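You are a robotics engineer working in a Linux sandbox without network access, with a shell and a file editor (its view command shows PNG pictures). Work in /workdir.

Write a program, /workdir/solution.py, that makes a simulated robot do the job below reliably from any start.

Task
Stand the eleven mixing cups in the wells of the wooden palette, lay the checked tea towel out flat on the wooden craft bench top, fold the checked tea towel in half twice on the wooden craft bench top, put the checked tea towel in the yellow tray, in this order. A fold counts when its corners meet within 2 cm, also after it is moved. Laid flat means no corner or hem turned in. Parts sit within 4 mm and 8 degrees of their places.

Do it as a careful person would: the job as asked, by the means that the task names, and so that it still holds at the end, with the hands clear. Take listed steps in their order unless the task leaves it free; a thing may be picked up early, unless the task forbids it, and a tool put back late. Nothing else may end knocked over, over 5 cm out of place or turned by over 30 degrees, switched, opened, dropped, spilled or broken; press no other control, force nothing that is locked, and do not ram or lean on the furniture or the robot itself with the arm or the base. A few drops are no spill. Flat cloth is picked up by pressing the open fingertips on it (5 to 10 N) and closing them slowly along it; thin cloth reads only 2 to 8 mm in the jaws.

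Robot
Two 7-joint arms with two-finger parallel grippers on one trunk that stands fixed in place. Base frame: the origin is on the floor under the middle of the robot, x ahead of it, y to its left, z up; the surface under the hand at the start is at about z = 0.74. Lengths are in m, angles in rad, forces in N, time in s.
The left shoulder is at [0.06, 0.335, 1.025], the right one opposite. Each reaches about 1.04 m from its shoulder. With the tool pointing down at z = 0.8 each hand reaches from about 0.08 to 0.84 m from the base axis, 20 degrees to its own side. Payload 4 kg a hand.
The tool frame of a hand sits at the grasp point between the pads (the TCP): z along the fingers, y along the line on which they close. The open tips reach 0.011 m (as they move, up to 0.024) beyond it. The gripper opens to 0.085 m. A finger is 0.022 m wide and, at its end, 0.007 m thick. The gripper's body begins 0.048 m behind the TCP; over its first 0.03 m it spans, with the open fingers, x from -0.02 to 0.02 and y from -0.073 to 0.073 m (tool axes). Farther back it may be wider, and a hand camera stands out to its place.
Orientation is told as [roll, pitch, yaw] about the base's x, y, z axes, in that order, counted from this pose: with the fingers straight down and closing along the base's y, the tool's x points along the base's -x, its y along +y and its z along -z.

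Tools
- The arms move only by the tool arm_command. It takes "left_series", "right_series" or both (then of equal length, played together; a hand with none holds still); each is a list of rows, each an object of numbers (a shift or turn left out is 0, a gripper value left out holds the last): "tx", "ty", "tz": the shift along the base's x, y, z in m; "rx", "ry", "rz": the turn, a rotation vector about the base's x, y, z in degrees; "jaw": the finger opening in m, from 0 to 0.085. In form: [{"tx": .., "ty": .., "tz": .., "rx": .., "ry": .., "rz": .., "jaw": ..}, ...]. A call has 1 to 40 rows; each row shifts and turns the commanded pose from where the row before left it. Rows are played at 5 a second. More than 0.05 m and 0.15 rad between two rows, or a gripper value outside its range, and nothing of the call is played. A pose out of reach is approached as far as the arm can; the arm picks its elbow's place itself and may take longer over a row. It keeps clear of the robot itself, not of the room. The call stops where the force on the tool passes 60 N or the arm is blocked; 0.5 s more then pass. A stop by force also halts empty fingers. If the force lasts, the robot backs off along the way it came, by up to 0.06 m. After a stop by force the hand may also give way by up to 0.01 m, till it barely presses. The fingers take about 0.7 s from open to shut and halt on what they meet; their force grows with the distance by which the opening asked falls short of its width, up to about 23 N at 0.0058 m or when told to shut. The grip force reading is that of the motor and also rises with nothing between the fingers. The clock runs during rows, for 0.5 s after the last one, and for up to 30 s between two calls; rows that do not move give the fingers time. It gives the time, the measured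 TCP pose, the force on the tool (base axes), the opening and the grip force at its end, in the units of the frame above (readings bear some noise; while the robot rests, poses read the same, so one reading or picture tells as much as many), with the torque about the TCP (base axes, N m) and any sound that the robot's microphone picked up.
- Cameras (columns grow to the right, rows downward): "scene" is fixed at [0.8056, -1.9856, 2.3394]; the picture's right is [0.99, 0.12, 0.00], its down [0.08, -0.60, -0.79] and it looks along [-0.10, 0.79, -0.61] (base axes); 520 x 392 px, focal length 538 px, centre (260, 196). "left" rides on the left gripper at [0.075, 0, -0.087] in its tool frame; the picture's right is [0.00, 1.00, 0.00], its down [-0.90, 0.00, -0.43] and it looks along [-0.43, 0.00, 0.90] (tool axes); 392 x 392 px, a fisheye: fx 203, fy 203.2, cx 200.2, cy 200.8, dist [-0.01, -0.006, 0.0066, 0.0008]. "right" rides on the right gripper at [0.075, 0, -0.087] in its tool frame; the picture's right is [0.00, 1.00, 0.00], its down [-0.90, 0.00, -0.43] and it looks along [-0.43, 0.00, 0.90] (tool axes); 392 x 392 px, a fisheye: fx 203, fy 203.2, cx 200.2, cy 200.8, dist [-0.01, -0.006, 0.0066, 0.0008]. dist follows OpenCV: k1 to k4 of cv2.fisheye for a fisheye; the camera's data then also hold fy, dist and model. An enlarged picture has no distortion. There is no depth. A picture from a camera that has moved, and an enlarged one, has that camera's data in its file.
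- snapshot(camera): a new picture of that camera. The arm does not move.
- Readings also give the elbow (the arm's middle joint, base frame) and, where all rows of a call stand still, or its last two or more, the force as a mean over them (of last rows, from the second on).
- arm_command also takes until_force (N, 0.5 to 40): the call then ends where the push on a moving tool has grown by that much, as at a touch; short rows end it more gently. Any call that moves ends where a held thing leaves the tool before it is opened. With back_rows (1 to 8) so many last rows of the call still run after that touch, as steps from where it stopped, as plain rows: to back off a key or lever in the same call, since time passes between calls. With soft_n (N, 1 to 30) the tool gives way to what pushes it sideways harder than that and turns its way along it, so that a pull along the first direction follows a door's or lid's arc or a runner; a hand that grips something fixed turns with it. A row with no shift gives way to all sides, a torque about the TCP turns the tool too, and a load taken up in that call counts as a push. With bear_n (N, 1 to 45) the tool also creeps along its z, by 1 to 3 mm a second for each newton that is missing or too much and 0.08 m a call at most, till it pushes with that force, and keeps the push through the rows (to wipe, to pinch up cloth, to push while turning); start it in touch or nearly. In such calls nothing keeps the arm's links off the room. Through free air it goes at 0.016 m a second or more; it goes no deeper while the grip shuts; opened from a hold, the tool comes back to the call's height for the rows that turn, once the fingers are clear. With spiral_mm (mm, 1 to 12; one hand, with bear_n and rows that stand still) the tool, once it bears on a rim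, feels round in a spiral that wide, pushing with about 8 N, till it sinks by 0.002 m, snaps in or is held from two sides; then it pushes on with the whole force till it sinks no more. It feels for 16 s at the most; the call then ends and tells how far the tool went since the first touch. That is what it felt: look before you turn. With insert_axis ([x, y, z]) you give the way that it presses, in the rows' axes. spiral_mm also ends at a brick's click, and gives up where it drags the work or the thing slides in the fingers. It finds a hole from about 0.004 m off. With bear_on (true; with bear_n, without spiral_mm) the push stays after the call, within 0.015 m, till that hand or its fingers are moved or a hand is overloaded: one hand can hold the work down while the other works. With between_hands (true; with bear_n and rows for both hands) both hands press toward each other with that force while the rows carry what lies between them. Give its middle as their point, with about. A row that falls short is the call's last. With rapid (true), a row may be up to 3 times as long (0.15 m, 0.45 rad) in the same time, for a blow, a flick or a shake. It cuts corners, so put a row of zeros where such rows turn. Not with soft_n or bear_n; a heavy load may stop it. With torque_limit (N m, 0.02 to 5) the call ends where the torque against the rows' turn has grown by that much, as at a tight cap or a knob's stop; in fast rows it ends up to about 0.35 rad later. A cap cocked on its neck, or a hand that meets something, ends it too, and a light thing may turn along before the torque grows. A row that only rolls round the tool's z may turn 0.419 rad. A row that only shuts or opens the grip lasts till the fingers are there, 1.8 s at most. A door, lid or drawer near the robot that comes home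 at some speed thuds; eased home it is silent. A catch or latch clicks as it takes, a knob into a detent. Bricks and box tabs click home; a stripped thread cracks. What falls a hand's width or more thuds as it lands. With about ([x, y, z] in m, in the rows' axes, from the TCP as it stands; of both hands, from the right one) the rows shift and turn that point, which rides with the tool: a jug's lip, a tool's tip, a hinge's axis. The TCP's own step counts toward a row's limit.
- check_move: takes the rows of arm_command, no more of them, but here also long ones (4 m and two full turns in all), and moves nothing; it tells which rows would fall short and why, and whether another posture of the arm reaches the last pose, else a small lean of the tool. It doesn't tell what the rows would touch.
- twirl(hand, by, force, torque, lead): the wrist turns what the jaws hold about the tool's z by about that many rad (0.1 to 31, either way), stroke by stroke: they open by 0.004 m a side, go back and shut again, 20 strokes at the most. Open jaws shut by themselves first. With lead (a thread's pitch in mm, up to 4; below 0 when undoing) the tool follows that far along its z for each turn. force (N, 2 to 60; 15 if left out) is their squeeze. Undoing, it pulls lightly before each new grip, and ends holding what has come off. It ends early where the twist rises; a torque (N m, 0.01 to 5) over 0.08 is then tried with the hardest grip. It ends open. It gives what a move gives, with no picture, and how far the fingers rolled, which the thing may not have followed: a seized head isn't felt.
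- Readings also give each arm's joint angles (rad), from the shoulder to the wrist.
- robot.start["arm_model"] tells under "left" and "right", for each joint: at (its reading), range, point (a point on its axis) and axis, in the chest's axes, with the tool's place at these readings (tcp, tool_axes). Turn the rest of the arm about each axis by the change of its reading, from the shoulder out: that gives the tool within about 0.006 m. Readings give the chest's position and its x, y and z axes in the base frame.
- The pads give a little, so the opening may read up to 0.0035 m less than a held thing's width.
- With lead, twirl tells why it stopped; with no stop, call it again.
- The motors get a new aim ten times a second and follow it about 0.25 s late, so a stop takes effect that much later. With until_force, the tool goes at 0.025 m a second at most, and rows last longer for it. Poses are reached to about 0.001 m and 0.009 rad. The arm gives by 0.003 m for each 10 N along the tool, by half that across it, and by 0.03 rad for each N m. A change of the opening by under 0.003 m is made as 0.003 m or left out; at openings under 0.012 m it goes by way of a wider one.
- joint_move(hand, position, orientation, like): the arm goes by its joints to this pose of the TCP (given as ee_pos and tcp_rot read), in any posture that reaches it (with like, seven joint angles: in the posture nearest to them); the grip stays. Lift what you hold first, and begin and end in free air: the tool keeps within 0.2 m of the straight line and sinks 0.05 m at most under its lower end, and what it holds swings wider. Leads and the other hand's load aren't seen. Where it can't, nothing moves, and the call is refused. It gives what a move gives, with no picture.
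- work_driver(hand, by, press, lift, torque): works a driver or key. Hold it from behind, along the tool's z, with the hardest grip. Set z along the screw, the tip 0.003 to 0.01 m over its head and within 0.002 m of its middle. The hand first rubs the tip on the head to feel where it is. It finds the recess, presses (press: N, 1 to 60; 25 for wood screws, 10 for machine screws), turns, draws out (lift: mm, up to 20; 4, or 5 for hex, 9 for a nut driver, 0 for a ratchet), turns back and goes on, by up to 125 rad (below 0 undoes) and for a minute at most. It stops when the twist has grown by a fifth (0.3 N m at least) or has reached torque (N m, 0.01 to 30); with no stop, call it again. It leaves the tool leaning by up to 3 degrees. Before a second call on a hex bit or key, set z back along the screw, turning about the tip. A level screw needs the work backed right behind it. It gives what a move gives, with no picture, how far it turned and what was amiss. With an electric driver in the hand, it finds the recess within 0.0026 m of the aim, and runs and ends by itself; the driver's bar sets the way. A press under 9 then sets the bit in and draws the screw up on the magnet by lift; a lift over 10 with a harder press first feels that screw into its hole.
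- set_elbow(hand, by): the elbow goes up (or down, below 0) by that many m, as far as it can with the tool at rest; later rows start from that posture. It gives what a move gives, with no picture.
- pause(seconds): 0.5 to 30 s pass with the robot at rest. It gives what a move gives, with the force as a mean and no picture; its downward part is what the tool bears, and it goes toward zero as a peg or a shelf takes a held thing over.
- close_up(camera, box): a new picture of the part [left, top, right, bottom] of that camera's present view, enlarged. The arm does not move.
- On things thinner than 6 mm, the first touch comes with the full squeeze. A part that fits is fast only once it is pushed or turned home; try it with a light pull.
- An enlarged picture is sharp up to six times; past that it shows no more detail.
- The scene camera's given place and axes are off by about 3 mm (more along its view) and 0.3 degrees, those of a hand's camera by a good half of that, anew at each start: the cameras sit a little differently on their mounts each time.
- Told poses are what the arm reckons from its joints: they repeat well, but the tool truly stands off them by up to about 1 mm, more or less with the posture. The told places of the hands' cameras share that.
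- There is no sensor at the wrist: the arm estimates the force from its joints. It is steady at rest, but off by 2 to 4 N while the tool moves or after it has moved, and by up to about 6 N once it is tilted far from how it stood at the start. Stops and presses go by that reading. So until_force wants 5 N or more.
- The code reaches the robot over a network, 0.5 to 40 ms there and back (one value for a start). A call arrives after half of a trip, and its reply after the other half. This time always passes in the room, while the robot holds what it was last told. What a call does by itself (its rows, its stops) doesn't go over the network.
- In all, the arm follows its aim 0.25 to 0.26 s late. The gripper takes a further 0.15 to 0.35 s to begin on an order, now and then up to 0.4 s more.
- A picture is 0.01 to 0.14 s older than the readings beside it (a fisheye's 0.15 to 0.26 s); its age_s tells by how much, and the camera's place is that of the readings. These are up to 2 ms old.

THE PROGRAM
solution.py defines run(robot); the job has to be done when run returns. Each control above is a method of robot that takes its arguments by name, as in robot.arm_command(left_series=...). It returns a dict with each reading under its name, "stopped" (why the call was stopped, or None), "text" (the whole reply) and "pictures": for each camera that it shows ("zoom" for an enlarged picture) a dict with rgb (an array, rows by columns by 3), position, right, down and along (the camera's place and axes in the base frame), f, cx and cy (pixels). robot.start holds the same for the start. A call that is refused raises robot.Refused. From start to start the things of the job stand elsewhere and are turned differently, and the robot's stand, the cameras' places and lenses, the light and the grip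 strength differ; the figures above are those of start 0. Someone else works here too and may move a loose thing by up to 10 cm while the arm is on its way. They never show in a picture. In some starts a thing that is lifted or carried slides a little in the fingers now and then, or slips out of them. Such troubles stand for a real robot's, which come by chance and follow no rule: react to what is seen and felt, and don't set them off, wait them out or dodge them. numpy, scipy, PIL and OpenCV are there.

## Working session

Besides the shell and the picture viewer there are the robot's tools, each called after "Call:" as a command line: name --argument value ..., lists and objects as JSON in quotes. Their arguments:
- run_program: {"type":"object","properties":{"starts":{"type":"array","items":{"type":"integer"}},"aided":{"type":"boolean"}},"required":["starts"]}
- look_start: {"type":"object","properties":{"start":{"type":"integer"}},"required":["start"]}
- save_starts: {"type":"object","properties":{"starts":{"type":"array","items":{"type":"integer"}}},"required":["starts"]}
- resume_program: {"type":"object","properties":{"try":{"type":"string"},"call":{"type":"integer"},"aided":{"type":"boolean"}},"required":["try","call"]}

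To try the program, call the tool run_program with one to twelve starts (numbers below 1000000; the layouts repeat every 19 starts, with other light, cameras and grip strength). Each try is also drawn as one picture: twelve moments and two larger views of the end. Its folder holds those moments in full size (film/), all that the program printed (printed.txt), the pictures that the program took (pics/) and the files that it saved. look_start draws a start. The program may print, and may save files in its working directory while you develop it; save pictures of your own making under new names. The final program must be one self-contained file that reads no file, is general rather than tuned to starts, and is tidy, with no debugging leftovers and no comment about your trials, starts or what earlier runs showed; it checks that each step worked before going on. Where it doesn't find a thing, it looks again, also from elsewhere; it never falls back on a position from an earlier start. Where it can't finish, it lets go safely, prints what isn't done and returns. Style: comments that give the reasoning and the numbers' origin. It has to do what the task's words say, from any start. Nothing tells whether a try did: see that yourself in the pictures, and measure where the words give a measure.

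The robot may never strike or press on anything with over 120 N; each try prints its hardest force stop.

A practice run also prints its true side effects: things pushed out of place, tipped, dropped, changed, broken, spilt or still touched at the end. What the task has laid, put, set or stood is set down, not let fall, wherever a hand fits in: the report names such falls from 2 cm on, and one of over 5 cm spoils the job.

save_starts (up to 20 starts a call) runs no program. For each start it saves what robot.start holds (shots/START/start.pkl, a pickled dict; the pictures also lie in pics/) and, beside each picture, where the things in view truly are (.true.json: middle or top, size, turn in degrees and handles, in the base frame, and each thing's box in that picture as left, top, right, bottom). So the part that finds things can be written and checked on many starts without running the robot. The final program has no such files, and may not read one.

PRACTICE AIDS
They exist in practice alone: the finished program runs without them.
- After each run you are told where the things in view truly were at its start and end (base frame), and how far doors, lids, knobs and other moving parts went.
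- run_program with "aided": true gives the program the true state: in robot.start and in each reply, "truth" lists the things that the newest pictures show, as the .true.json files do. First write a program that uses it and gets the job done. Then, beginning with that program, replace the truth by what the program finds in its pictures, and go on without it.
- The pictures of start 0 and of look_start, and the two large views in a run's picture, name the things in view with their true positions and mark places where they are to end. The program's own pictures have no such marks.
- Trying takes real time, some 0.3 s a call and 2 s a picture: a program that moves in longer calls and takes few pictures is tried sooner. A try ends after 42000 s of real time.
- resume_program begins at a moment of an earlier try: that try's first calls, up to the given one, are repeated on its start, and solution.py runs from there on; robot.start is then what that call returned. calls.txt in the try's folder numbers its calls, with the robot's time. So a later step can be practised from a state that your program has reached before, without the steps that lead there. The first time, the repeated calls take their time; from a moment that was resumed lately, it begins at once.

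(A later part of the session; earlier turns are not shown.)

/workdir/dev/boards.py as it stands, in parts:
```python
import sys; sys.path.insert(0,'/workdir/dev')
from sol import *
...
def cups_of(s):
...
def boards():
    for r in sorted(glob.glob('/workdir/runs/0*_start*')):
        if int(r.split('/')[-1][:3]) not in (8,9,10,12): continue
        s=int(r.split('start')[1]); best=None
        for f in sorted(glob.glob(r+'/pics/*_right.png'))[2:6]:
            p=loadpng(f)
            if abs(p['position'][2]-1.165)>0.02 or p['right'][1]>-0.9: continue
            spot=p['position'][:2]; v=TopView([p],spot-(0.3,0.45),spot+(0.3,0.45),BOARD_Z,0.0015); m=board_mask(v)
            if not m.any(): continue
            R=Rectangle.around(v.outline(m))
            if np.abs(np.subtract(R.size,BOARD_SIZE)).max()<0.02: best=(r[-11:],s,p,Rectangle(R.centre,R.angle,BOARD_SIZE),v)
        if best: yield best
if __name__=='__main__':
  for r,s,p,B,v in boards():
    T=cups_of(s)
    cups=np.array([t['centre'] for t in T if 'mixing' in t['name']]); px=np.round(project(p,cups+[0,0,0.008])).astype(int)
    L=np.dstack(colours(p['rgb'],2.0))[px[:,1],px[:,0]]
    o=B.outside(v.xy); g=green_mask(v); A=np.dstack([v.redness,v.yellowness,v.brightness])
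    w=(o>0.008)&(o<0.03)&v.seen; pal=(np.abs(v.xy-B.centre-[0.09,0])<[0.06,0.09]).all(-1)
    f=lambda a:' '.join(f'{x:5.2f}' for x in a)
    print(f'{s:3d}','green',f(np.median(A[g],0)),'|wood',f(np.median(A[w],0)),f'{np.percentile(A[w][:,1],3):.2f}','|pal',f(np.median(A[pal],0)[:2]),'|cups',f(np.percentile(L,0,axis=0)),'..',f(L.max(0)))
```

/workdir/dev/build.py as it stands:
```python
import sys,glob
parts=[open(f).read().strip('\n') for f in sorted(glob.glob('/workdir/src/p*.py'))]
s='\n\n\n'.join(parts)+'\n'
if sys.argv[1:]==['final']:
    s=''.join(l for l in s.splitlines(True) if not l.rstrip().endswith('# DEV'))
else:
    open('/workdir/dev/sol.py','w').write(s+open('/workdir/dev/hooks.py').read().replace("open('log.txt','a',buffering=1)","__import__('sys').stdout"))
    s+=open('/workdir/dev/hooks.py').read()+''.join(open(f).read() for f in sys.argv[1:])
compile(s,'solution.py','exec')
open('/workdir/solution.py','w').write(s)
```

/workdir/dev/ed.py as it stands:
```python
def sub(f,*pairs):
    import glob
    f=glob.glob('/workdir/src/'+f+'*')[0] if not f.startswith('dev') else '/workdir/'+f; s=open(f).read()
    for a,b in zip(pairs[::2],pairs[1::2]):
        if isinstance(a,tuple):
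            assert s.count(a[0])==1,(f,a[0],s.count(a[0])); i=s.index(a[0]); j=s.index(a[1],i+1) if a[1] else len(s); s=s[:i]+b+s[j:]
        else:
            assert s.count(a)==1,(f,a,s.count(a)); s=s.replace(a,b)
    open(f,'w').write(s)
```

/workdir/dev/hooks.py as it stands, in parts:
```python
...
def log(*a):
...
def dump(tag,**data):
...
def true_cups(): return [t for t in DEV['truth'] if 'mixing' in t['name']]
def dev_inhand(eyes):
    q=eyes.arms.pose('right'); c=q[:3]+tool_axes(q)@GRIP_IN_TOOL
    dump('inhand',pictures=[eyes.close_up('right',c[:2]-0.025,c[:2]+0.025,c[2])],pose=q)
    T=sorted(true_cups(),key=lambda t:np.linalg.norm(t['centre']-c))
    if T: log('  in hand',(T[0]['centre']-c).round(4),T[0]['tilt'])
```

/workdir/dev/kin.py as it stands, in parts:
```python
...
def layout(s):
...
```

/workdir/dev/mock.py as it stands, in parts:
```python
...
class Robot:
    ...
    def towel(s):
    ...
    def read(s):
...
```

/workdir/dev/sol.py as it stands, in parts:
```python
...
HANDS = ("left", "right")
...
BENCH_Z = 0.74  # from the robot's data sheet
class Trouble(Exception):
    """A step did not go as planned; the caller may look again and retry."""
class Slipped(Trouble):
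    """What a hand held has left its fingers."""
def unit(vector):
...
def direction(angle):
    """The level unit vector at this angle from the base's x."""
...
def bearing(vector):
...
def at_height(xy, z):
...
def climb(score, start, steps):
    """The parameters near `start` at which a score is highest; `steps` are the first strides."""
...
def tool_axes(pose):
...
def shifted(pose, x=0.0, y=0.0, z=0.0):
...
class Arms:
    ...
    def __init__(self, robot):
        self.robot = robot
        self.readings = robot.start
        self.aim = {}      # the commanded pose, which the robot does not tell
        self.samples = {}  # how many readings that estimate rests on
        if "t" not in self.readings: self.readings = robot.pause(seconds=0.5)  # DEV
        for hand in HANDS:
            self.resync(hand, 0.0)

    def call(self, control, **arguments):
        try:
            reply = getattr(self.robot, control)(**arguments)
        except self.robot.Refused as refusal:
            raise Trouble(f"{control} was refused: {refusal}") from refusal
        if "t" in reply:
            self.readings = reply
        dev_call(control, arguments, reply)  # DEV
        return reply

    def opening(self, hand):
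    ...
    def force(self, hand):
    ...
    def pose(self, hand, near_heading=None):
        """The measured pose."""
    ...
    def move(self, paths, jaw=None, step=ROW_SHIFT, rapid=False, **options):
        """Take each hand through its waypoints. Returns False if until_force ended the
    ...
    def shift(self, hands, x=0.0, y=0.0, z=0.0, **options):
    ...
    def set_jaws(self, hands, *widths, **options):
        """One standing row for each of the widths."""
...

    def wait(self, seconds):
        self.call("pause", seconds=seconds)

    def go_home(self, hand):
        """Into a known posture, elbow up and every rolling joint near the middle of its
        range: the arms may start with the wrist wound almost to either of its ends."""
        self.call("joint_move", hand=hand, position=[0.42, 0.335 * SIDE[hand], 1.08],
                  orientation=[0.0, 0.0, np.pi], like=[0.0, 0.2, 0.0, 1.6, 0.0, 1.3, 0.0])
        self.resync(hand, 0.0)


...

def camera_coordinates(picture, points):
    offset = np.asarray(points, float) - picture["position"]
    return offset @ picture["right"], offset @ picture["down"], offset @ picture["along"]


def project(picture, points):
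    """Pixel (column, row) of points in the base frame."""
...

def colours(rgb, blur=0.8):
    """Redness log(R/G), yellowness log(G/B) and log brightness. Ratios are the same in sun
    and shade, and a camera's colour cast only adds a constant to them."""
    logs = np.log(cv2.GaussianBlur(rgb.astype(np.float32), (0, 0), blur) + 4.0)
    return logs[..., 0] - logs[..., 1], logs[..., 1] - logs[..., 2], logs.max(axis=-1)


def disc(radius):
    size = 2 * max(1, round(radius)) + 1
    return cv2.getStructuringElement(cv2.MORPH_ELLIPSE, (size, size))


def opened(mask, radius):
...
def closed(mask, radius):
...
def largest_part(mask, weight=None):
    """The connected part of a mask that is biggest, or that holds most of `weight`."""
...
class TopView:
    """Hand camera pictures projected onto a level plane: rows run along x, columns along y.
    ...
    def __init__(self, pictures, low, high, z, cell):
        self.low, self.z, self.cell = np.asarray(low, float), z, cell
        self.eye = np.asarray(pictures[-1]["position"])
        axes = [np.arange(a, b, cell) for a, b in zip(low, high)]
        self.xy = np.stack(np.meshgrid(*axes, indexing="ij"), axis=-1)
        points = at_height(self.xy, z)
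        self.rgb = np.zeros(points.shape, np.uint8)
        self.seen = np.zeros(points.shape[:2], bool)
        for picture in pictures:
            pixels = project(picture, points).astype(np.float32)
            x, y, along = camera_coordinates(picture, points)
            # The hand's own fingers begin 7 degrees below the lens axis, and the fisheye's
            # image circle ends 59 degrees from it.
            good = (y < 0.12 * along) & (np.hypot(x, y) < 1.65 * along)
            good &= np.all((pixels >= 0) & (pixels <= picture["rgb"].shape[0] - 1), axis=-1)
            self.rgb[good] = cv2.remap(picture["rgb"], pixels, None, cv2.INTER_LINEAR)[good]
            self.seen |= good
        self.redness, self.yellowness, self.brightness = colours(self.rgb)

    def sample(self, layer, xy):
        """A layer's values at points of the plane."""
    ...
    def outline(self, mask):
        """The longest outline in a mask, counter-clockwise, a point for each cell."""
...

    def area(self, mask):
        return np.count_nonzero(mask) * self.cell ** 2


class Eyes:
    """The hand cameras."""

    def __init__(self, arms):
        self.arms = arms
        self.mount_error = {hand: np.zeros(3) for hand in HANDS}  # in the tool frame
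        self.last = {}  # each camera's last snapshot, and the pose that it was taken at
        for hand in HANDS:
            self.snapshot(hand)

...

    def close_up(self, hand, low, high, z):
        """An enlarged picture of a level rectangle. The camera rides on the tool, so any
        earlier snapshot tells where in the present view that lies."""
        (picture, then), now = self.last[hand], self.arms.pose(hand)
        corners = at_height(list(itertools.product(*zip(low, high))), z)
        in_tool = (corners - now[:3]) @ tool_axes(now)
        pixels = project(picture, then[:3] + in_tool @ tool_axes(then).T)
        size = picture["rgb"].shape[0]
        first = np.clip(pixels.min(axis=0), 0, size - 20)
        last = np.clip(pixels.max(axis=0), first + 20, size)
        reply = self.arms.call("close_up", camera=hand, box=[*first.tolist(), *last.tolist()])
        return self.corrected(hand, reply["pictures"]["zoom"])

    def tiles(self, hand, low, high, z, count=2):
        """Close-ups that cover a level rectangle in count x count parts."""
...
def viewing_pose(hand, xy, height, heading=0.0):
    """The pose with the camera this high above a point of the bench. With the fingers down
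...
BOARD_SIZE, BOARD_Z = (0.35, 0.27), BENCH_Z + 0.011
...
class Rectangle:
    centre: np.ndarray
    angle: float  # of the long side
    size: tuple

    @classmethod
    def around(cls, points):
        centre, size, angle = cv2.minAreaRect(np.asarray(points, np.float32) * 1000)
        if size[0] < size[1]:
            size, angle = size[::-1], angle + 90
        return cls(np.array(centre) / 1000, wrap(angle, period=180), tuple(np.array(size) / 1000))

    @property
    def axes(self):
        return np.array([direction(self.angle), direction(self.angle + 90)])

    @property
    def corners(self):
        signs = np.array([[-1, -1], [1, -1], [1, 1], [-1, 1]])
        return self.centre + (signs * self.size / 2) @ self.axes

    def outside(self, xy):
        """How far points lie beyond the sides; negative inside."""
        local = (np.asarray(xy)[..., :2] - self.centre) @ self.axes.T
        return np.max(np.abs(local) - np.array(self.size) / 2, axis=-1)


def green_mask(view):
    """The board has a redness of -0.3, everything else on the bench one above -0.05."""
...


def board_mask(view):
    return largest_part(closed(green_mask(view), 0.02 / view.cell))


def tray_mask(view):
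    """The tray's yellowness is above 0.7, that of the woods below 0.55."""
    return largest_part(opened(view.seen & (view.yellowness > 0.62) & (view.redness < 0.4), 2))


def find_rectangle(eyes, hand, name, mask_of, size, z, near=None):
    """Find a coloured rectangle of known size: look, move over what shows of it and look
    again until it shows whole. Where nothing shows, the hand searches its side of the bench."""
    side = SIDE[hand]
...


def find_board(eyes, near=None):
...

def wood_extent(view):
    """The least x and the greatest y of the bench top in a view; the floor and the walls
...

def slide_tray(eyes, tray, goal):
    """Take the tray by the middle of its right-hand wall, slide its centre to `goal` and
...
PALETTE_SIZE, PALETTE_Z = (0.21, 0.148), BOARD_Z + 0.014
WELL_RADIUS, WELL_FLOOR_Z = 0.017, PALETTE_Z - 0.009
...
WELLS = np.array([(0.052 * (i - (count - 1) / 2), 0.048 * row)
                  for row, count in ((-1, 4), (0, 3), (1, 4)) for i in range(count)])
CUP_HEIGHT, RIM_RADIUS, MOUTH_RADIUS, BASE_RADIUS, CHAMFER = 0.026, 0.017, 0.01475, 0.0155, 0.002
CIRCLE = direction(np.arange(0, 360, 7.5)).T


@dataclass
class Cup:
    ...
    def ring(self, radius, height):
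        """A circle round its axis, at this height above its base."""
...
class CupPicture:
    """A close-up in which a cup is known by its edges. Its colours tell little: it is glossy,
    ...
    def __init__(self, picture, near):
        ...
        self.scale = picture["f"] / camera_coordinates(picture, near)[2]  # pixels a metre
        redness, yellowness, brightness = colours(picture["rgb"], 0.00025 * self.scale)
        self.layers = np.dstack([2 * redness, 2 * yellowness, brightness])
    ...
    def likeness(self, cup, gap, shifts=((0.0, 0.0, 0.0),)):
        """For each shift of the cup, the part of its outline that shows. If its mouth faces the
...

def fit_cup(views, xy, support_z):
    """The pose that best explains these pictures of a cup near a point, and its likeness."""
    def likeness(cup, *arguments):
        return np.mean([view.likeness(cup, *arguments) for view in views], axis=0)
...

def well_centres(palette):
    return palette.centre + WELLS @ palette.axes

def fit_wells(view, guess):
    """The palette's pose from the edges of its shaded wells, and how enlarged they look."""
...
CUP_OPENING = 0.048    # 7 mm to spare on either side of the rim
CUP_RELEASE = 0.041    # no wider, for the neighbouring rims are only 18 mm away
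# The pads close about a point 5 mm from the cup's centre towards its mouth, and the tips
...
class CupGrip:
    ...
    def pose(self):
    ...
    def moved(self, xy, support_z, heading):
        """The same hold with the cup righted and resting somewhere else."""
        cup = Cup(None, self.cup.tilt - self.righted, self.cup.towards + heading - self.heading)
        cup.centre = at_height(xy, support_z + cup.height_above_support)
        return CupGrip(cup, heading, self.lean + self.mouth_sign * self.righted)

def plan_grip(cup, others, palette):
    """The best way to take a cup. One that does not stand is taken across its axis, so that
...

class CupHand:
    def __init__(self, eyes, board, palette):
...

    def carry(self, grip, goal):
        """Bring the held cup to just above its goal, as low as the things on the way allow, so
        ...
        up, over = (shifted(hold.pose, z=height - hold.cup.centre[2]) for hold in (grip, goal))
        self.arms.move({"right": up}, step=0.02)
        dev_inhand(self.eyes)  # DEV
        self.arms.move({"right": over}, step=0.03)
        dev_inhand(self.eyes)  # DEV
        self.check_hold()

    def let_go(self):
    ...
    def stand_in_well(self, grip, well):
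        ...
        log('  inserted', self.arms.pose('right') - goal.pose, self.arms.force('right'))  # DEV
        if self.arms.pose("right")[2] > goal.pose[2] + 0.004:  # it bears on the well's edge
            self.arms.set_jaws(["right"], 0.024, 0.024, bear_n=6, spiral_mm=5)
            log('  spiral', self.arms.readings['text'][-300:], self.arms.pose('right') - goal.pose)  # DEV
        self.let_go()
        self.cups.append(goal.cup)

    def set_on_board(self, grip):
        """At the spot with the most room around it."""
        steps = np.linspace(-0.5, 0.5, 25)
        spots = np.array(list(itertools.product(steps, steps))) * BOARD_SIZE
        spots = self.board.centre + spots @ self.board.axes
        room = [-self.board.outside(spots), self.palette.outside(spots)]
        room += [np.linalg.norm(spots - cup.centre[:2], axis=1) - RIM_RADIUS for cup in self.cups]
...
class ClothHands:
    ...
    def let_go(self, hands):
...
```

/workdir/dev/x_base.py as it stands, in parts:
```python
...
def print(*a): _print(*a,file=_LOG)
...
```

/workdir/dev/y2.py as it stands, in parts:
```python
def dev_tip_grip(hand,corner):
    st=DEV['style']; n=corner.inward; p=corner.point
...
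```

```bash
cd /workdir && cat > /tmp/e.py <<'EOF'
import sys; sys.path.insert(0,'/workdir/dev')
from ed import sub
sub('p1','''        self.samples = {}  # how many readings that estimate rests on
''','''        self.samples = {}  # how many readings that estimate rests on
        self.still = True
''','''            self.readings = reply
''','''            self.readings, self.still = reply, control == "pause"
''',
('    def wait(self, seconds):','    def go_home'),'''    def settle(self):
        """Pictures are 0.25 s old, and that long before a move ends the hand is still under way."""
        if not self.still:
            self.call("pause", seconds=0.7)

''')
sub('p2','''def camera_coordinates(''','''WOOD_COLOUR = np.array([0.10, 0.18])  # the bench's redness and yellowness, if grey has none


def camera_coordinates(''',
('def colours(rgb','def disc'),'''def colours(rgb, cast, blur=0.8):
    """Redness log(R/G), yellowness log(G/B) and log brightness. Ratios are the same in sun
    and shade, and a camera's colour cast only adds a constant to them."""
    logs = np.log(cv2.GaussianBlur(rgb.astype(np.float32), (0, 0), blur) + 4.0)
    ratios = -np.diff(logs) - np.float32(cast)
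    return ratios[..., 0], ratios[..., 1], logs.max(axis=-1)


''',
'colours(self.rgb)','colours(self.rgb, pictures[-1]["cast"])',
'''    def area(self, mask):
        return np.count_nonzero(mask) * self.cell ** 2
''','''    def area(self, mask):
        return np.count_nonzero(mask) * self.cell ** 2

    def at_level(self, xy, z):
        """Where something that shows at a point of this plane is, if its height is z."""
        return along_ray(self.eye, at_height(xy, self.z), z)[..., :2]
''',
'def colours(rgb, cast','''def along_ray(eye, points, z):
    """Where the lines of sight to these points pass a height."""
    return eye + (points - eye) * (eye[2] - z) / (eye[2] - points[..., 2:])


def colours(rgb, cast''',
('        self.last = {}  # each camera','    def close_up'),'''        self.cast = {hand: np.zeros(2) for hand in HANDS}
        self.last = {}  # each camera's last snapshot, and the pose that it was taken at

    def balance(self, hand):
        """Find the colour cast, of up to 0.1, while the hand looks down on the bench: most of
        what is a little red and yellow there is the bench itself."""
        x, y = self.arms.pose(hand)[:2]
        view = TopView([self.snapshot(hand)], (x - 0.05, y - 0.4), (x + 0.4, y + 0.4), BENCH_Z, 0.004)
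        warm = view.seen & (view.redness > 0) & (view.yellowness > 0.1) & (view.yellowness < 0.45)
        self.cast[hand] += np.median([view.redness[warm], view.yellowness[warm]], axis=1) - WOOD_COLOUR
        log('cast', hand, self.cast[hand])  # DEV

    def corrected(self, hand, picture):
        error = tool_axes(self.arms.pose(hand)) @ self.mount_error[hand]
        return dict(picture, position=np.asarray(picture["position"]) - error, cast=self.cast[hand])

    def snapshot(self, hand):
        self.arms.settle()
        picture = self.corrected(hand, self.arms.call("snapshot", camera=hand)["pictures"][hand])
        self.last[hand] = picture, self.arms.pose(hand)
        return picture

''',
'''        (picture, then), now = self.last''','''        self.arms.settle()
        (picture, then), now = self.last''')
sub('p3',('def green_mask','def find_rectangle'),'''def board_mask(view):
    """The board has a redness of -0.23, and everything else on the bench none or more."""
    green = opened(view.seen & (view.redness < -0.12) & (view.yellowness > 0.0), 1)
    return largest_part(closed(green, 0.02 / view.cell))


def tray_mask(view):
    """The tray's yellowness is above 0.65, that of the woods below 0.45 even in the shade."""
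    return largest_part(opened(view.seen & (view.yellowness > 0.55) & (view.redness < 0.4), 2))


''',
('def wood_extent','def slide_tray'),'''def near_edge(view):
    """The least x of the bench top in a view; the floor before it is grey."""
    wood = view.seen & (view.yellowness > WOOD_COLOUR[1] / 2) & (view.redness > 0.03)
    xy = view.at_level(view.xy[opened(wood, 0.006 / view.cell)], BENCH_Z)
    return np.percentile(xy[:, 0], 0.5)


''')
sub('p4',
'''colours(picture["rgb"], 0.00025 * self.scale)''','''colours(picture["rgb"], picture["cast"], self.scale / 4000)''',
('''

def fit_cup(views''','def well_centres'),'''
    def is_grey(self, cup):
        pixels = np.float32([project(self.picture, cup.ring(0.006, CUP_HEIGHT - 0.006))])
        colour = np.median(cv2.remap(self.layers, pixels, None, cv2.INTER_LINEAR)[0], axis=0)
        return np.linalg.norm(colour[:2] / 2) < GREY

    def cup_near(self, xy, support_z):
        """The cup within 18 mm of a point, however it stands or lies; None if there is none.
        A real one has a likeness of 0.8 or more, and of 1.2 or more if its mouth shows."""
        steps = np.arange(-0.018, 0.019, 0.0015)
        shifts = at_height(list(itertools.product(steps, steps)), 0.0)
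        trials = []
        for tilt, count in ((0, 1), (30, 12), (88, 24), (180, 1)):
            for towards in np.arange(0, 360, 360 / count):
                cup = Cup.resting(xy, support_z, tilt, towards)
                scores = self.likeness(cup, 0.0012, shifts)
                trials.append((scores.max(), *cup.centre + shifts[scores.argmax()],
                               *tilt * direction(towards)))

        def posed(fit):
            return Cup(fit[:3], min(np.linalg.norm(fit[3:]), 180), bearing(fit[3:]))

        cups = []
        for fit in np.array(sorted(trials)[-5:])[:, 1:]:
            for gap in (0.001, 0.0004):
                fit = climb(lambda fit, gap=gap: self.likeness(posed(fit), gap)[0], fit,
                            gap * np.array([1, 1, 3, 6000, 6000]))
            cups.append(posed(fit))
        scores = [self.likeness(cup, 0.0006)[0] * self.is_grey(cup) for cup in cups]
        log('    fit', np.round(xy, 3), cups[np.argmax(scores)], round(max(scores), 2))  # DEV
        return cups[np.argmax(scores)] if max(scores) > 0.6 else None


'''),
'''CIRCLE = direction(np.arange(0, 360, 7.5)).T
''','''CIRCLE = direction(np.arange(0, 360, 7.5)).T
GREY = 0.1  # a cup's colour lies within 0.04 of grey, the wood's and the board's 0.2 from it
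''',
'''    @property
    def axis(self):''','''    @classmethod
    def resting(cls, xy, support_z, tilt=0.0, towards=0.0):
        cup = cls(at_height(xy, support_z), tilt, towards)
        cup.centre[2] += cup.height_above_support
        return cup

    @property
    def axis(self):''',
('def fit_wells',None),'''def fit_wells(eyes, guess, heading):
    """The palette's pose from the shaded edges of its empty wells, and by how much the camera
    is lower than told, which makes them look too large."""
    eyes.arms.move({"right": viewing_pose("right", guess.centre, 0.22, heading)}, rapid=True)
    low, high = guess.centre - 0.11, guess.centre + 0.11
    pictures = [eyes.snapshot("right"), *eyes.tiles("right", low, high, PALETTE_Z)]
    view = TopView(pictures, low, high, PALETTE_Z, 0.0005)
    shade = cv2.GaussianBlur(view.brightness, (0, 0), 0.0006 / view.cell)
    empty = WELLS[view.sample(view.yellowness, well_centres(guess)) > GREY]
    if not empty.size:
        return guess, 0.0

    def contrast(fit, gap):
        centres = fit[:2] + fit[3] * empty @ Rectangle(fit[:2], fit[2], PALETTE_SIZE).axes
        inner, outer = (view.sample(shade, centres[:, None] + (fit[3] * WELL_RADIUS + d) * CIRCLE)
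                        for d in (-gap, gap))
        return np.tanh((outer - inner) / 0.15).mean()

    fit = np.array([*guess.centre, guess.angle, 1.0])
    for gap in (0.005, 0.001):
        fit = climb(lambda fit, gap=gap: contrast(fit, gap), fit, [gap, gap, 400 * gap, 5 * gap])
    log('wells', len(empty), fit, contrast(fit, 0.001))  # DEV
    if contrast(fit, 0.001) < 0.4:
        raise Trouble("the palette's wells were not found")
    return Rectangle(fit[:2], fit[2], PALETTE_SIZE), (view.eye[2] - PALETTE_Z) * (1 - 1 / fit[3])


def palette_on(board, view):
    """Roughly: the largest patch of wood on the green board."""
    wood = (board.outside(view.xy) < -0.006) & (view.redness > 0.09) & (view.yellowness > 0.12)
    patch = largest_part(closed(opened(wood, 0.003 / view.cell), 0.02 / view.cell))
    if view.area(patch) < 0.5 * np.prod(PALETTE_SIZE):
        raise Trouble("the palette was not found")
    return Rectangle.around(view.at_level(view.outline(patch), PALETTE_Z))


def calibrate(eyes, guess):
    """Find how the right camera sits on its mount, which may be off by more than a cup's
    1.5 mm of play in its well, and return the palette's pose. Seen from opposite headings, the
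    palette is displaced by that error in opposite ways."""
    (first, second), lower = zip(*(fit_wells(eyes, guess, heading) for heading in (90, -90)))
    error = at_height((second.centre - first.centre) / 2, np.mean(lower))
    eyes.mount_error["right"] += error @ tool_axes(eyes.arms.pose("right"))
    log('mount error', eyes.mount_error["right"])  # DEV
    return Rectangle((first.centre + second.centre) / 2, (first.angle + second.angle) / 2,
                     PALETTE_SIZE)


def grey_spots(view, edge_x):
    """Where there may be cups: the middles of small pale patches on the bench. Patches with
    red in them belong to the towel."""
    pale = view.seen & (view.xy[..., 0] > edge_x) & (view.yellowness < GREY) & (view.redness > -GREY)
    labels, count = ndimage.label(opened(pale, 0.0045 / view.cell))
    spots = []
    for patch in (labels == label for label in range(1, count + 1)):
        if view.area(patch) < 0.006 and view.redness[patch].max() < 0.3:
            depth = ndimage.distance_transform_edt(patch) * view.cell
            while depth.max() > 0.0055:
                spots.append(view.xy.reshape(-1, 2)[depth.argmax()])
                depth[np.linalg.norm(view.xy - spots[-1], axis=-1) < 0.028] = 0
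    return [view.at_level(spot, BOARD_Z + CUP_HEIGHT / 2) for spot in spots]
''')
sub('p5',
('''        cup = Cup(None, self.cup.tilt''','''        return CupGrip(cup, heading, self.lean +'''),'''        cup = Cup.resting(xy, support_z, self.cup.tilt - self.righted,
                          self.cup.towards + heading - self.heading)
''',
('class CupHand:','    def carry('),'''class CupJob:
    def __init__(self, eyes):
        self.eyes, self.arms = eyes, eyes.arms
        self.board, view = find_board(eyes)
        self.edge_x = near_edge(view)
        self.palette = calibrate(eyes, palette_on(self.board, view))
        self.cups = []  # all that are known and not in the hand

    def from_well(self, xy):
        return np.linalg.norm(well_centres(self.palette) - xy[:2], axis=1).min()

    def support_z(self, xy):
        if self.palette.outside(xy) < 0:
            return WELL_FLOOR_Z if self.from_well(xy) < WELL_RADIUS else PALETTE_Z
        return BOARD_Z if self.board.outside(xy) < 0 else BENCH_Z

    def is_seated(self, cup):
        """A cup that has entered its well cannot jam; one that has not leans on the edge."""
        return (cup.tilt == 0 and self.from_well(cup.centre) < 0.0035
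                and abs(cup.centre[2] - CUP_HEIGHT / 2 - WELL_FLOOR_Z) < 0.003)

    def look_at(self, xy):
        """The cup at a point, or None. Its apparent size tells its distance only within 3 %, so
        an upright one is put on its support, along the line of sight to its rim."""
        near = at_height(xy, self.support_z(xy) + CUP_HEIGHT / 2)
        picture = self.eyes.close_up("right", xy - 0.04, xy + 0.04, near[2])
        dump('cup', pictures=[picture], guess=near)  # DEV
        cup = CupPicture(picture, near).cup_near(xy, self.support_z(xy))
        if cup is None:
            return None
        eye, rim = picture["position"], cup.centre + CUP_HEIGHT / 2 * cup.axis
        support_z = self.support_z(cup.centre)
        # Seen from right above, the wall is hidden, and the tilt is known only within 12 degrees.
        upright = cup.tilt < (7 if unit(eye - rim)[2] < 0.95 else 15)
        if upright and abs(rim[2] - CUP_HEIGHT - support_z) < 0.03 * (eye[2] - rim[2]):
            return Cup.resting(along_ray(eye, rim, support_z + CUP_HEIGHT), support_z)
        return Cup(cup.centre) if upright else cup

    def survey(self):
        """Find all the cups, if need be from several places round the board."""
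        board, view = find_board(self.eyes, self.board.centre)
        if np.abs(board.corners - self.board.corners).max() > 0.008:  # somebody has moved it
            self.board = board
            self.palette, _ = fit_wells(self.eyes, palette_on(board, view), 0)
        self.cups = []
        for offset in ((-0.05, 0), (0, 0.18), (-0.18, 0.1), (-0.1, -0.18), (0.15, -0.1), (0.1, 0.35)):
            spot = board.centre + offset
            self.arms.move({"right": viewing_pose("right", spot, 0.38, -90)}, rapid=True)
            view = TopView([self.eyes.snapshot("right")], spot - 0.35, spot + 0.35, BENCH_Z, 0.0015)
            dump('survey', pictures=[self.eyes.last['right'][0]], edge_x=self.edge_x)  # DEV
            for xy in grey_spots(view, self.edge_x):
                if board.outside(xy) < 0.08 + np.linalg.norm(offset) and self.room_at(xy) > 0.02:
                    cup = self.look_at(xy)
                    if cup and self.room_at(cup.centre) > 0.02:
                        self.cups.append(cup)
            if len(self.cups) >= len(WELLS):
                break
        log('survey', len(self.cups), sum(map(self.is_seated, self.cups)))  # DEV

    def room_at(self, xy):
        """The distance to the nearest cup's centre."""
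        return min((np.linalg.norm(cup.centre[:2] - xy[:2]) for cup in self.cups), default=1.0)

    def holds_cup(self):
        return 0.024 < self.arms.opening("right") < 0.039

    def check_hold(self):
        if not self.holds_cup():
            raise Slipped("the hand holds no cup")

    def take(self, cup):
        """Look from just above the grip until the cup is seen where the hand aims; take it."""
        self.cups = [other for other in self.cups if other is not cup]
        grip = plan_grip(cup, self.cups, self.palette)
        for _ in range(4):
            aimed = grip.pose
            self.arms.move({"right": shifted(aimed, z=0.055)}, jaw=0.06, rapid=True)
            cup = self.look_at(cup.centre[:2])
            if cup is None:
                raise Trouble("a cup is no longer where it was seen")
            grip = plan_grip(cup, self.cups, self.palette)
            if np.all(np.abs(grip.pose - aimed) < [0.006, 0.006, 0.006, 16, 6, 6]):
                break
        log('take', grip); dev_true_cup(cup)  # DEV
        self.arms.move({"right": shifted(grip.pose, z=0.035)}, jaw=CUP_OPENING)
        if not self.arms.move({"right": grip.pose}, until_force=10):
            raise Trouble("a finger met something on its way down to a cup")
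        self.arms.set_jaws(["right"], 0.036, CUP_SQUEEZE)
        log('  holds', self.arms.opening('right'))  # DEV
        self.check_hold()
        return grip

''',
'''        self.arms.move({"right": up}, step=0.02)
        dev_inhand(self.eyes)  # DEV
        self.arms.move({"right": over}, step=0.03)
        dev_inhand(self.eyes)  # DEV
''','''        self.arms.move({"right": up}, step=0.02)
        self.arms.move({"right": over}, step=0.03)
''',
'''CUP_RELEASE = ''','''CUP_SQUEEZE = 0.02     # well under the cup's width, so that empty jaws read differently
CUP_RELEASE = ''',
'''goal.pose[2] + 0.004:  # it bears''','''goal.pose[2] + 0.003:  # it bears''',
'''0.024, 0.024, bear_n=6''','''CUP_SQUEEZE, CUP_SQUEEZE, bear_n=6''',
'''        self.let_go()
        self.cups.append(goal.cup)
''','''        self.let_go()
        cup = self.look_at(well)
        if not (cup and self.is_seated(cup)):
            raise Trouble("a cup did not go into its well")
        log('  seated', cup.centre[:2] - well); dev_true_cup(cup)  # DEV
        self.cups.append(cup)
''',
('''        room = [-self.board''',None),'''        room = [-self.board.outside(spots), self.palette.outside(spots),
                [self.room_at(spot) - RIM_RADIUS for spot in spots]]
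        goal = grip.moved(spots[np.argmax(np.min(room, axis=0))], BOARD_Z, -90.0)
        self.carry(grip, goal)
        self.arms.move({"right": goal.pose}, step=0.004, until_force=6)
        log('  set down', goal, self.arms.pose('right') - goal.pose, self.arms.force('right'))  # DEV
        self.let_go()
        self.cups.append(goal.cup if goal.cup.tilt > 45 else Cup(goal.cup.centre))

    def free_hand(self):
        """After a failed step: a cup that is still held is set down where it is."""
        if self.holds_cup():
            depth = self.arms.pose("right")[2] - BENCH_Z - CUP_HEIGHT
            self.arms.shift(["right"], z=-depth, step=0.005, until_force=8)
            self.arms.set_jaws(["right"], CUP_RELEASE)
        if self.arms.pose("right")[2] < BENCH_Z + 0.12:
            self.arms.shift(["right"], z=0.06, step=0.02)

    def fill_wells(self):
        """The far wells first and the nearest cups first, so that the way stays clear. Cups that
        have fallen over come last, when there is room to right them on the board."""
        for _ in range(3 * len(WELLS)):
            loose = [cup for cup in self.cups if not self.is_seated(cup)]
            if not loose:
                return
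            grip = self.take(min(loose, key=lambda cup: self.palette.outside(cup.centre)
                                 + (self.board.outside(cup.centre) > 0)))
            free = [well for well in well_centres(self.palette) if self.room_at(well) > 0.045]
            if grip.cup.tilt == 0 and free:
                self.stand_in_well(grip, max(free, key=lambda well: well[0] - 0.1 * well[1]))
            else:
                self.set_on_board(grip)

    def do(self):
        for _ in range(15):
            try:
                self.free_hand()
                self.survey()
                if sum(map(self.is_seated, self.cups)) == len(WELLS):
                    return
                self.fill_wells()
            except Trouble as trouble:
                print(f"Looking again, because {trouble}")
                log('TROUBLE', trouble)  # DEV
        self.free_hand()
        raise Trouble(f"only {sum(map(self.is_seated, self.cups))} cups are seen in their wells")
''')
sub('dev/hooks.py',('def dev_inhand','def dev_tip_grip'),'''def dev_true_cup(cup):
    T=sorted(true_cups(),key=lambda t:np.linalg.norm(t['centre']-cup.centre))
    if T: log('  ERR',((cup.centre-T[0]['centre'])*1000).round(1),round(cup.tilt),T[0]['tilt'])
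''',('def dev_tip_grip',None),'')
EOF
python3 /tmp/e.py && python3 dev/build.py dev/y3.py && python3 - <<'EOF'
s=open('/workdir/dev/boards.py').read()
s=s[:s.index("if __name__")]
s=s.replace("spot=p['position'][:2]; v=","""spot=p['position'][:2]; p['cast']=np.zeros(2); view=TopView([p],spot-(0.125,0.4),spot+(0.325,0.4),BENCH_Z,0.004)
            warm = view.seen & (view.redness > 0) & (view.yellowness > 0.1) & (view.yellowness < 0.45)
            p['cast']=np.median([view.redness[warm], view.yellowness[warm]], axis=1) - WOOD_COLOUR
            v=""")
s+='''
if __name__=='__main__':
  for r,s,p,B,v in boards():
    cups=np.array([t['centre'][:2] for t in cups_of(s)]); ex=near_edge(v); pal=palette_on(B,v); tb=np.array(layout(s%19)['cup board']['centre'][:2])
    w=TopView([p],B.centre-0.35,B.centre+0.35,BENCH_Z,0.0015); S=np.array([q for q in grey_spots(w,ex) if B.outside(q)<0.3])
    D=np.linalg.norm(S[:,None]-cups,axis=-1)*1000
    print(s,p['cast'].round(2),round(ex-tb[0],3),((pal.centre-tb)*1000).round(),len(S),len(cups),np.sort(D.min(0))[-3:].round())
'''
open('/workdir/dev/boards.py','w').write(s)
EOF
python3 dev/boards.py | sort -n -u -k1,1
```

```text
  0 green -0.21  0.15  4.53 |wood  0.12  0.25  5.19 0.20 |pal  0.21  0.33 |cups  0.01  0.05  4.51 ..  0.04  0.10  5.34
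  1 green -0.15  0.11  4.58 |wood  0.18  0.20  5.30 0.07 |pal  0.25  0.27 |cups  0.06  0.01  4.61 ..  0.09  0.04  5.44
  2 green -0.15  0.14  4.36 |wood  0.18  0.25  5.17 0.14 |pal  0.26  0.32 |cups  0.08  0.06  4.34 ..  0.09  0.08  4.84
  3 green -0.17  0.16  4.64 |wood  0.16  0.26  5.34 0.12 |pal  0.23  0.32 |cups  0.04  0.08  4.59 ..  0.07  0.09  5.08
  4 green -0.28  0.10  4.45 |wood  0.06  0.20  5.09 0.06 |pal  0.14  0.27 |cups -0.11  0.01  4.59 .. -0.01  0.08  5.24
  5 green -0.21  0.11  4.64 |wood  0.12  0.21  5.38 0.14 |pal  0.20  0.28 |cups  0.02  0.04  4.52 ..  0.04  0.06  5.10
  6 green -0.20  0.12  4.88 |wood  0.10  0.21  5.54 0.07 |pal  0.17  0.27 |cups  0.00  0.01  4.93 ..  0.03  0.04  5.55
  7 green -0.20  0.13  4.66 |wood  0.14  0.24  5.39 0.07 |pal  0.22  0.31 |cups  0.02  0.04  4.67 ..  0.05  0.06  5.52
  8 green -0.21  0.10  4.66 |wood  0.12  0.20  5.31 0.16 |pal  0.20  0.26 |cups  0.01  0.01  4.69 ..  0.03  0.04  5.12
  9 green -0.19  0.10  4.40 |wood  0.16  0.20  5.14 0.07 |pal  0.23  0.26 |cups  0.05 -0.00  4.48 ..  0.06  0.02  5.13
 10 green -0.20  0.10  4.72 |wood  0.13  0.20  5.42 0.16 |pal  0.20  0.25 |cups  0.01  0.01  4.80 ..  0.03  0.03  5.54
 11 green -0.16  0.15  4.40 |wood  0.17  0.26  5.20 0.21 |pal  0.25  0.34 |cups  0.07  0.07  4.49 ..  0.09  0.08  5.18
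 12 green -0.26  0.07  4.42 |wood  0.08  0.19  5.04 0.06 |pal  0.17  0.28 |cups -0.04 -0.01  4.46 .. -0.02  0.00  5.33
 13 green -0.17  0.14  4.53 |wood  0.16  0.25  5.28 0.20 |pal  0.24  0.31 |cups  0.04  0.05  4.53 ..  0.07  0.07  5.50
 18 green -0.20  0.13  4.38 |wood  0.14  0.24  5.15 0.16 |pal  0.23  0.33 |cups  0.04  0.04  4.37 ..  0.06  0.08  5.18
 20 green -0.27  0.07  4.36 |wood  0.07  0.19  5.02 0.04 |pal  0.15  0.25 |cups -0.04 -0.02  4.35 .. -0.02  0.02  5.28
 21 green -0.21  0.12  4.44 |wood  0.12  0.23  5.17 0.12 |pal  0.21  0.30 |cups  0.02  0.05  4.32 ..  0.03  0.07  4.85
 25 green -0.19  0.11  4.59 |wood  0.14  0.21  5.28 0.07 |pal  0.22  0.27 |cups  0.03  0.02  4.66 ..  0.05  0.05  5.40
 26 green -0.21  0.14  4.36 |wood  0.13  0.25  5.08 0.08 |pal  0.21  0.31 |cups  0.02  0.04  4.40 ..  0.05  0.08  5.23
 32 green -0.20  0.13  4.60 |wood  0.13  0.23  5.33 0.19 |pal  0.21  0.30 |cups  0.02  0.05  4.58 ..  0.04  0.06  5.52
 35 green -0.25  0.05  4.22 |wood  0.10  0.15  4.97 0.10 |pal  0.18  0.21 |cups -0.02 -0.06  4.23 .. -0.00 -0.03  5.19
 39 green -0.23  0.12  4.78 |wood  0.09  0.21  5.43 0.09 |pal  0.17  0.27 |cups -0.01  0.02  4.77 ..  0.00  0.06  5.46
 40 green -0.14  0.14  4.37 |wood  0.20  0.25  5.20 0.13 |pal  0.28  0.31 |cups  0.10  0.06  4.35 ..  0.12  0.08  4.98
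 43 green -0.22  0.15  4.60 |wood  0.14  0.24  5.35 0.17 |pal  0.24  0.35 |cups  0.02  0.03  4.51 ..  0.05  0.06  4.97
 61 green -0.21  0.11  4.47 |wood  0.13  0.21  5.18 0.07 |pal  0.21  0.28 |cups  0.02  0.02  4.49 ..  0.03  0.04  5.32
 81 green -0.17  0.13  4.47 |wood  0.16  0.24  5.22 0.17 |pal  0.24  0.30 |cups  0.06  0.04  4.39 ..  0.09  0.07  4.87
101 green -0.19  0.10  4.41 |wood  0.14  0.21  5.13 0.06 |pal  0.23  0.28 |cups  0.03  0.01  4.57 ..  0.04  0.04  5.33
123 green -0.17  0.16  4.64 |wood  0.15  0.25  5.34 0.14 |pal  0.22  0.32 |cups  0.05  0.06  4.79 ..  0.07  0.10  5.39
144 green -0.25  0.12  4.28 |wood  0.09  0.24  5.02 0.19 |pal  0.17  0.29 |cups -0.02  0.03  4.33 .. -0.01  0.05  5.08
165 green -0.17  0.13  4.47 |wood  0.16  0.24  5.23 0.19 |pal  0.24  0.31 |cups  0.05  0.05  4.41 ..  0.07  0.07  5.48
185 green -0.20  0.09  4.59 |wood  0.13  0.19  5.31 0.14 |pal  0.21  0.26 |cups  0.03  0.02  4.61 ..  0.04  0.02  5.43
205 green -0.18  0.13  4.47 |wood  0.15  0.23  5.20 0.18 |pal  0.24  0.31 |cups  0.04  0.05  4.51 ..  0.06  0.06  5.44
225 green -0.27  0.08  4.55 |wood  0.06  0.20  5.23 0.14 |pal  0.14  0.26 |cups -0.05 -0.00  4.39 .. -0.04  0.01  5.37
245 green -0.20  0.19  4.16 |wood  0.15  0.30  4.93 0.15 |pal  0.25  0.39 |cups  0.04  0.10  4.19 ..  0.07  0.13  5.12  File "/tmp/e.py", line 201
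    ''')
       ^
SyntaxError: unmatched ')'
```

```bash
cd /workdir && python3 - <<'EOF'
s=open('/tmp/e.py').read()
a="'''),\n'''CIRCLE"; assert s.count(a)==1
open('/tmp/e.py','w').write(s.replace(a,"''',\n'''CIRCLE"))
EOF
cp -r src /tmp/src_bak && python3 /tmp/e.py && python3 dev/build.py dev/y3.py && python3 - <<'EOF' && python3 dev/boards.py | sort -n -u -k1,1
s=open('/workdir/dev/boards.py').read()
s=s[:s.index("if __name__")]
s=s.replace("spot=p['position'][:2]; v=","""spot=p['position'][:2]; p['cast']=np.zeros(2); view=TopView([p],spot-(0.125,0.4),spot+(0.325,0.4),BENCH_Z,0.004)
            warm = view.seen & (view.redness > 0) & (view.yellowness > 0.1) & (view.yellowness < 0.45)
            p['cast']=np.median([view.redness[warm], view.yellowness[warm]], axis=1) - WOOD_COLOUR
            v=""")
s+='''
if __name__=='__main__':
  for r,s,p,B,v in boards():
    cups=np.array([t['centre'][:2] for t in cups_of(s)]); ex=near_edge(v); pal=palette_on(B,v); tb=np.array(layout(s%19)['cup board']['centre'][:2])
    w=TopView([p],B.centre-0.35,B.centre+0.35,BENCH_Z,0.0015); S=np.array([q for q in grey_spots(w,ex) if B.outside(q)<0.3])
    D=np.linalg.norm(S[:,None]-cups,axis=-1)*1000
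    print(s,p['cast'].round(2),round(ex-tb[0],3),((pal.centre-tb)*1000).round(),len(S),len(cups),np.sort(D.min(0))[-2:].round())
'''
open('/workdir/dev/boards.py','w').write(s)
EOF
```

```text
Traceback (most recent call last):
  File "/tmp/e.py", line 366, in <module>
    sub('dev/hooks.py',('def dev_inhand','def dev_tip_grip'),'''def dev_true_cup(cup):
    ~~~^^^^^^^^^^^^^^^^^^^^^^^^^^^^^^^^^^^^^^^^^^^^^^^^^^^^^^^^^^^^^^^^^^^^^^^^^^^^^^^
  File "/workdir/dev/ed.py", line 6, in sub
    assert s.count(a[0])==1,(f,a[0],s.count(a[0])); i=s.index(a[0]); j=s.index(a[1],i+1) if a[1] else len(s); s=s[:i]+b+s[j:]
                                                                       ~~~~~~~^^^^^^^^^^
ValueError: substring not found
```

```bash
cd /workdir && python3 - <<'EOF' && python3 dev/build.py dev/y3.py && python3 dev/boards.py | sort -n -u -k1,1
import sys; sys.path.insert(0,'/workdir/dev')
from ed import sub
sub('dev/hooks.py',('def dev_inhand',None),'''def dev_true_cup(cup):
    T=sorted(true_cups(),key=lambda t:np.linalg.norm(t['centre']-cup.centre))
    if T: log('  ERR',((cup.centre-T[0]['centre'])*1000).round(1),round(cup.tilt),T[0]['tilt'])
''')
s=open('/workdir/dev/boards.py').read()
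s=s[:s.index("if __name__")]
s=s.replace("spot=p['position'][:2]; v=","""spot=p['position'][:2]; p['cast']=np.zeros(2); view=TopView([p],spot-(0.125,0.4),spot+(0.325,0.4),BENCH_Z,0.004)
            warm = view.seen & (view.redness > 0) & (view.yellowness > 0.1) & (view.yellowness < 0.45)
            p['cast']=np.median([view.redness[warm], view.yellowness[warm]], axis=1) - WOOD_COLOUR
            v=""")
s+='''
if __name__=='__main__':
  for r,s,p,B,v in boards():
    cups=np.array([t['centre'][:2] for t in cups_of(s)]); ex=near_edge(v); pal=palette_on(B,v); tb=np.array(layout(s%19)['cup board']['centre'][:2])
    w=TopView([p],B.centre-0.35,B.centre+0.35,BENCH_Z,0.0015); S=np.array([q for q in grey_spots(w,ex) if B.outside(q)<0.3])
    D=np.linalg.norm(S[:,None]-cups,axis=-1)*1000
    print(s,p['cast'].round(2),round(ex-tb[0],3),((pal.centre-tb)*1000).round(),len(S),len(cups),np.sort(D.min(0))[-2:].round())
'''
open('/workdir/dev/boards.py','w').write(s)
EOF
```

```text
0 [0.03 0.08] -0.205 [97.  1.] 13 11 [10. 20.]
1 [0.08 0.03] -0.214 [86.  1.] 14 11 [ 5. 12.]
2 [0.09 0.07] -0.214 [86. -0.] 15 11 [5. 5.]
3 [0.06 0.08] -0.212 [89.  1.] 14 11 [5. 6.]
4 [-0.04  0.04] -0.2 [99. -6.] 12 11 [15. 28.]
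5 [0.03 0.04] -0.211 [91.  0.] 14 11 [5. 6.]
6 [0.02 0.04] -0.212 [90.  0.] 13 11 [5. 5.]
7 [0.05 0.06] -0.21 [89.  3.] 15 11 [16. 17.]
8 [0.03 0.03] -0.209 [93. -6.] 13 11 [ 9. 11.]
9 [0.06 0.04] -0.217 [86.  2.] 14 11 [7. 9.]
10 [0.03 0.02] -0.213 [88. -2.] 14 11 [3. 4.]
11 [0.07 0.09] -0.21 [88.  2.] 14 11 [ 6. 16.]
12 [-0.02  0.02] -0.215 [82.  1.] 11 11 [6. 7.]
13 [0.06 0.07] -0.214 [89.  1.] 14 11 [5. 6.]
18 [0.05 0.07] -0.215 [86.  1.] 15 11 [9. 9.]
20 [-0.02  0.02] -0.211 [90. -1.] 14 11 [ 5. 15.]
21 [0.03 0.06] -0.212 [89.  3.] 14 11 [7. 7.]
25 [0.05 0.04] -0.207 [94.  5.] 13 11 [ 9. 11.]
26 [0.03 0.08] -0.213 [88.  3.] 14 11 [12. 14.]
32 [0.04 0.05] -0.216 [87.  1.] 14 11 [5. 7.]
35 [ 0.01 -0.02] -0.215 [85. -4.] 14 11 [ 8. 12.]
39 [-0.    0.04] -0.21 [90.  0.] 14 11 [ 4. 15.]
40 [0.11 0.07] -0.21 [90. -4.] 13 11 [6. 7.]
43 [0.05 0.07] -0.214 [88.  1.] 14 11 [6. 7.]
61 [0.03 0.05] -0.208 [92.  1.] 12 11 [ 7. 17.]
81 [0.07 0.07] -0.212 [89.  2.] 14 11 [4. 6.]
101 [0.05 0.05] -0.207 [93.  2.] 14 11 [ 8. 11.]
123 [0.06 0.08] -0.22 [87. -2.] 15 11 [ 7. 10.]
144 [-0.01  0.07] -0.213 [88. -1.] 15 11 [ 5. 13.]
165 [0.06 0.06] -0.216 [88. -0.] 15 11 [4. 4.]
185 [0.03 0.02] -0.212 [89. -0.] 15 11 [4. 4.]
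205 [0.06 0.06] -0.215 [86.  1.] 14 11 [6. 7.]
225 [-0.03  0.03] -0.214 [90.  2.] 14 11 [ 7. 13.]
245 [0.05 0.13] -0.21 [89.  3.] 14 11 [6. 6.]
```

```bash
cd /workdir && cat > /tmp/t4.py <<'EOF'
import sys; sys.path.insert(0,'/workdir/dev')
from boards import *
ims={}
for r,s,p,B,v in boards():
    if s not in (0,4,7,2,123,11) or s in ims: continue
    ex=near_edge(v); w=TopView([p],B.centre-[0.28,0.33],B.centre+[0.3,0.33],BENCH_Z,0.0015); im=w.rgb[...,::-1].copy()
    pale = w.seen & (w.xy[..., 0] > ex) & (w.yellowness < GREY) & (w.redness > -GREY); im[pale,0]=255
    for q in grey_spots(w,ex):
        q=along_ray(w.eye,at_height(q,0.764),0.74)[:2]; cv2.circle(im,tuple(int(a) for a in (q-w.low)[::-1]/w.cell),3,(0,0,255),-1)
    ims[s]=im
I=list(ims.values()); I=[i[:386,:439] for i in I]
cv2.imwrite('/workdir/view/m.jpg',np.vstack([np.hstack(I[:3]),np.hstack(I[3:])]))
EOF
python3 /tmp/t4.py
```

```text
(no output)
```

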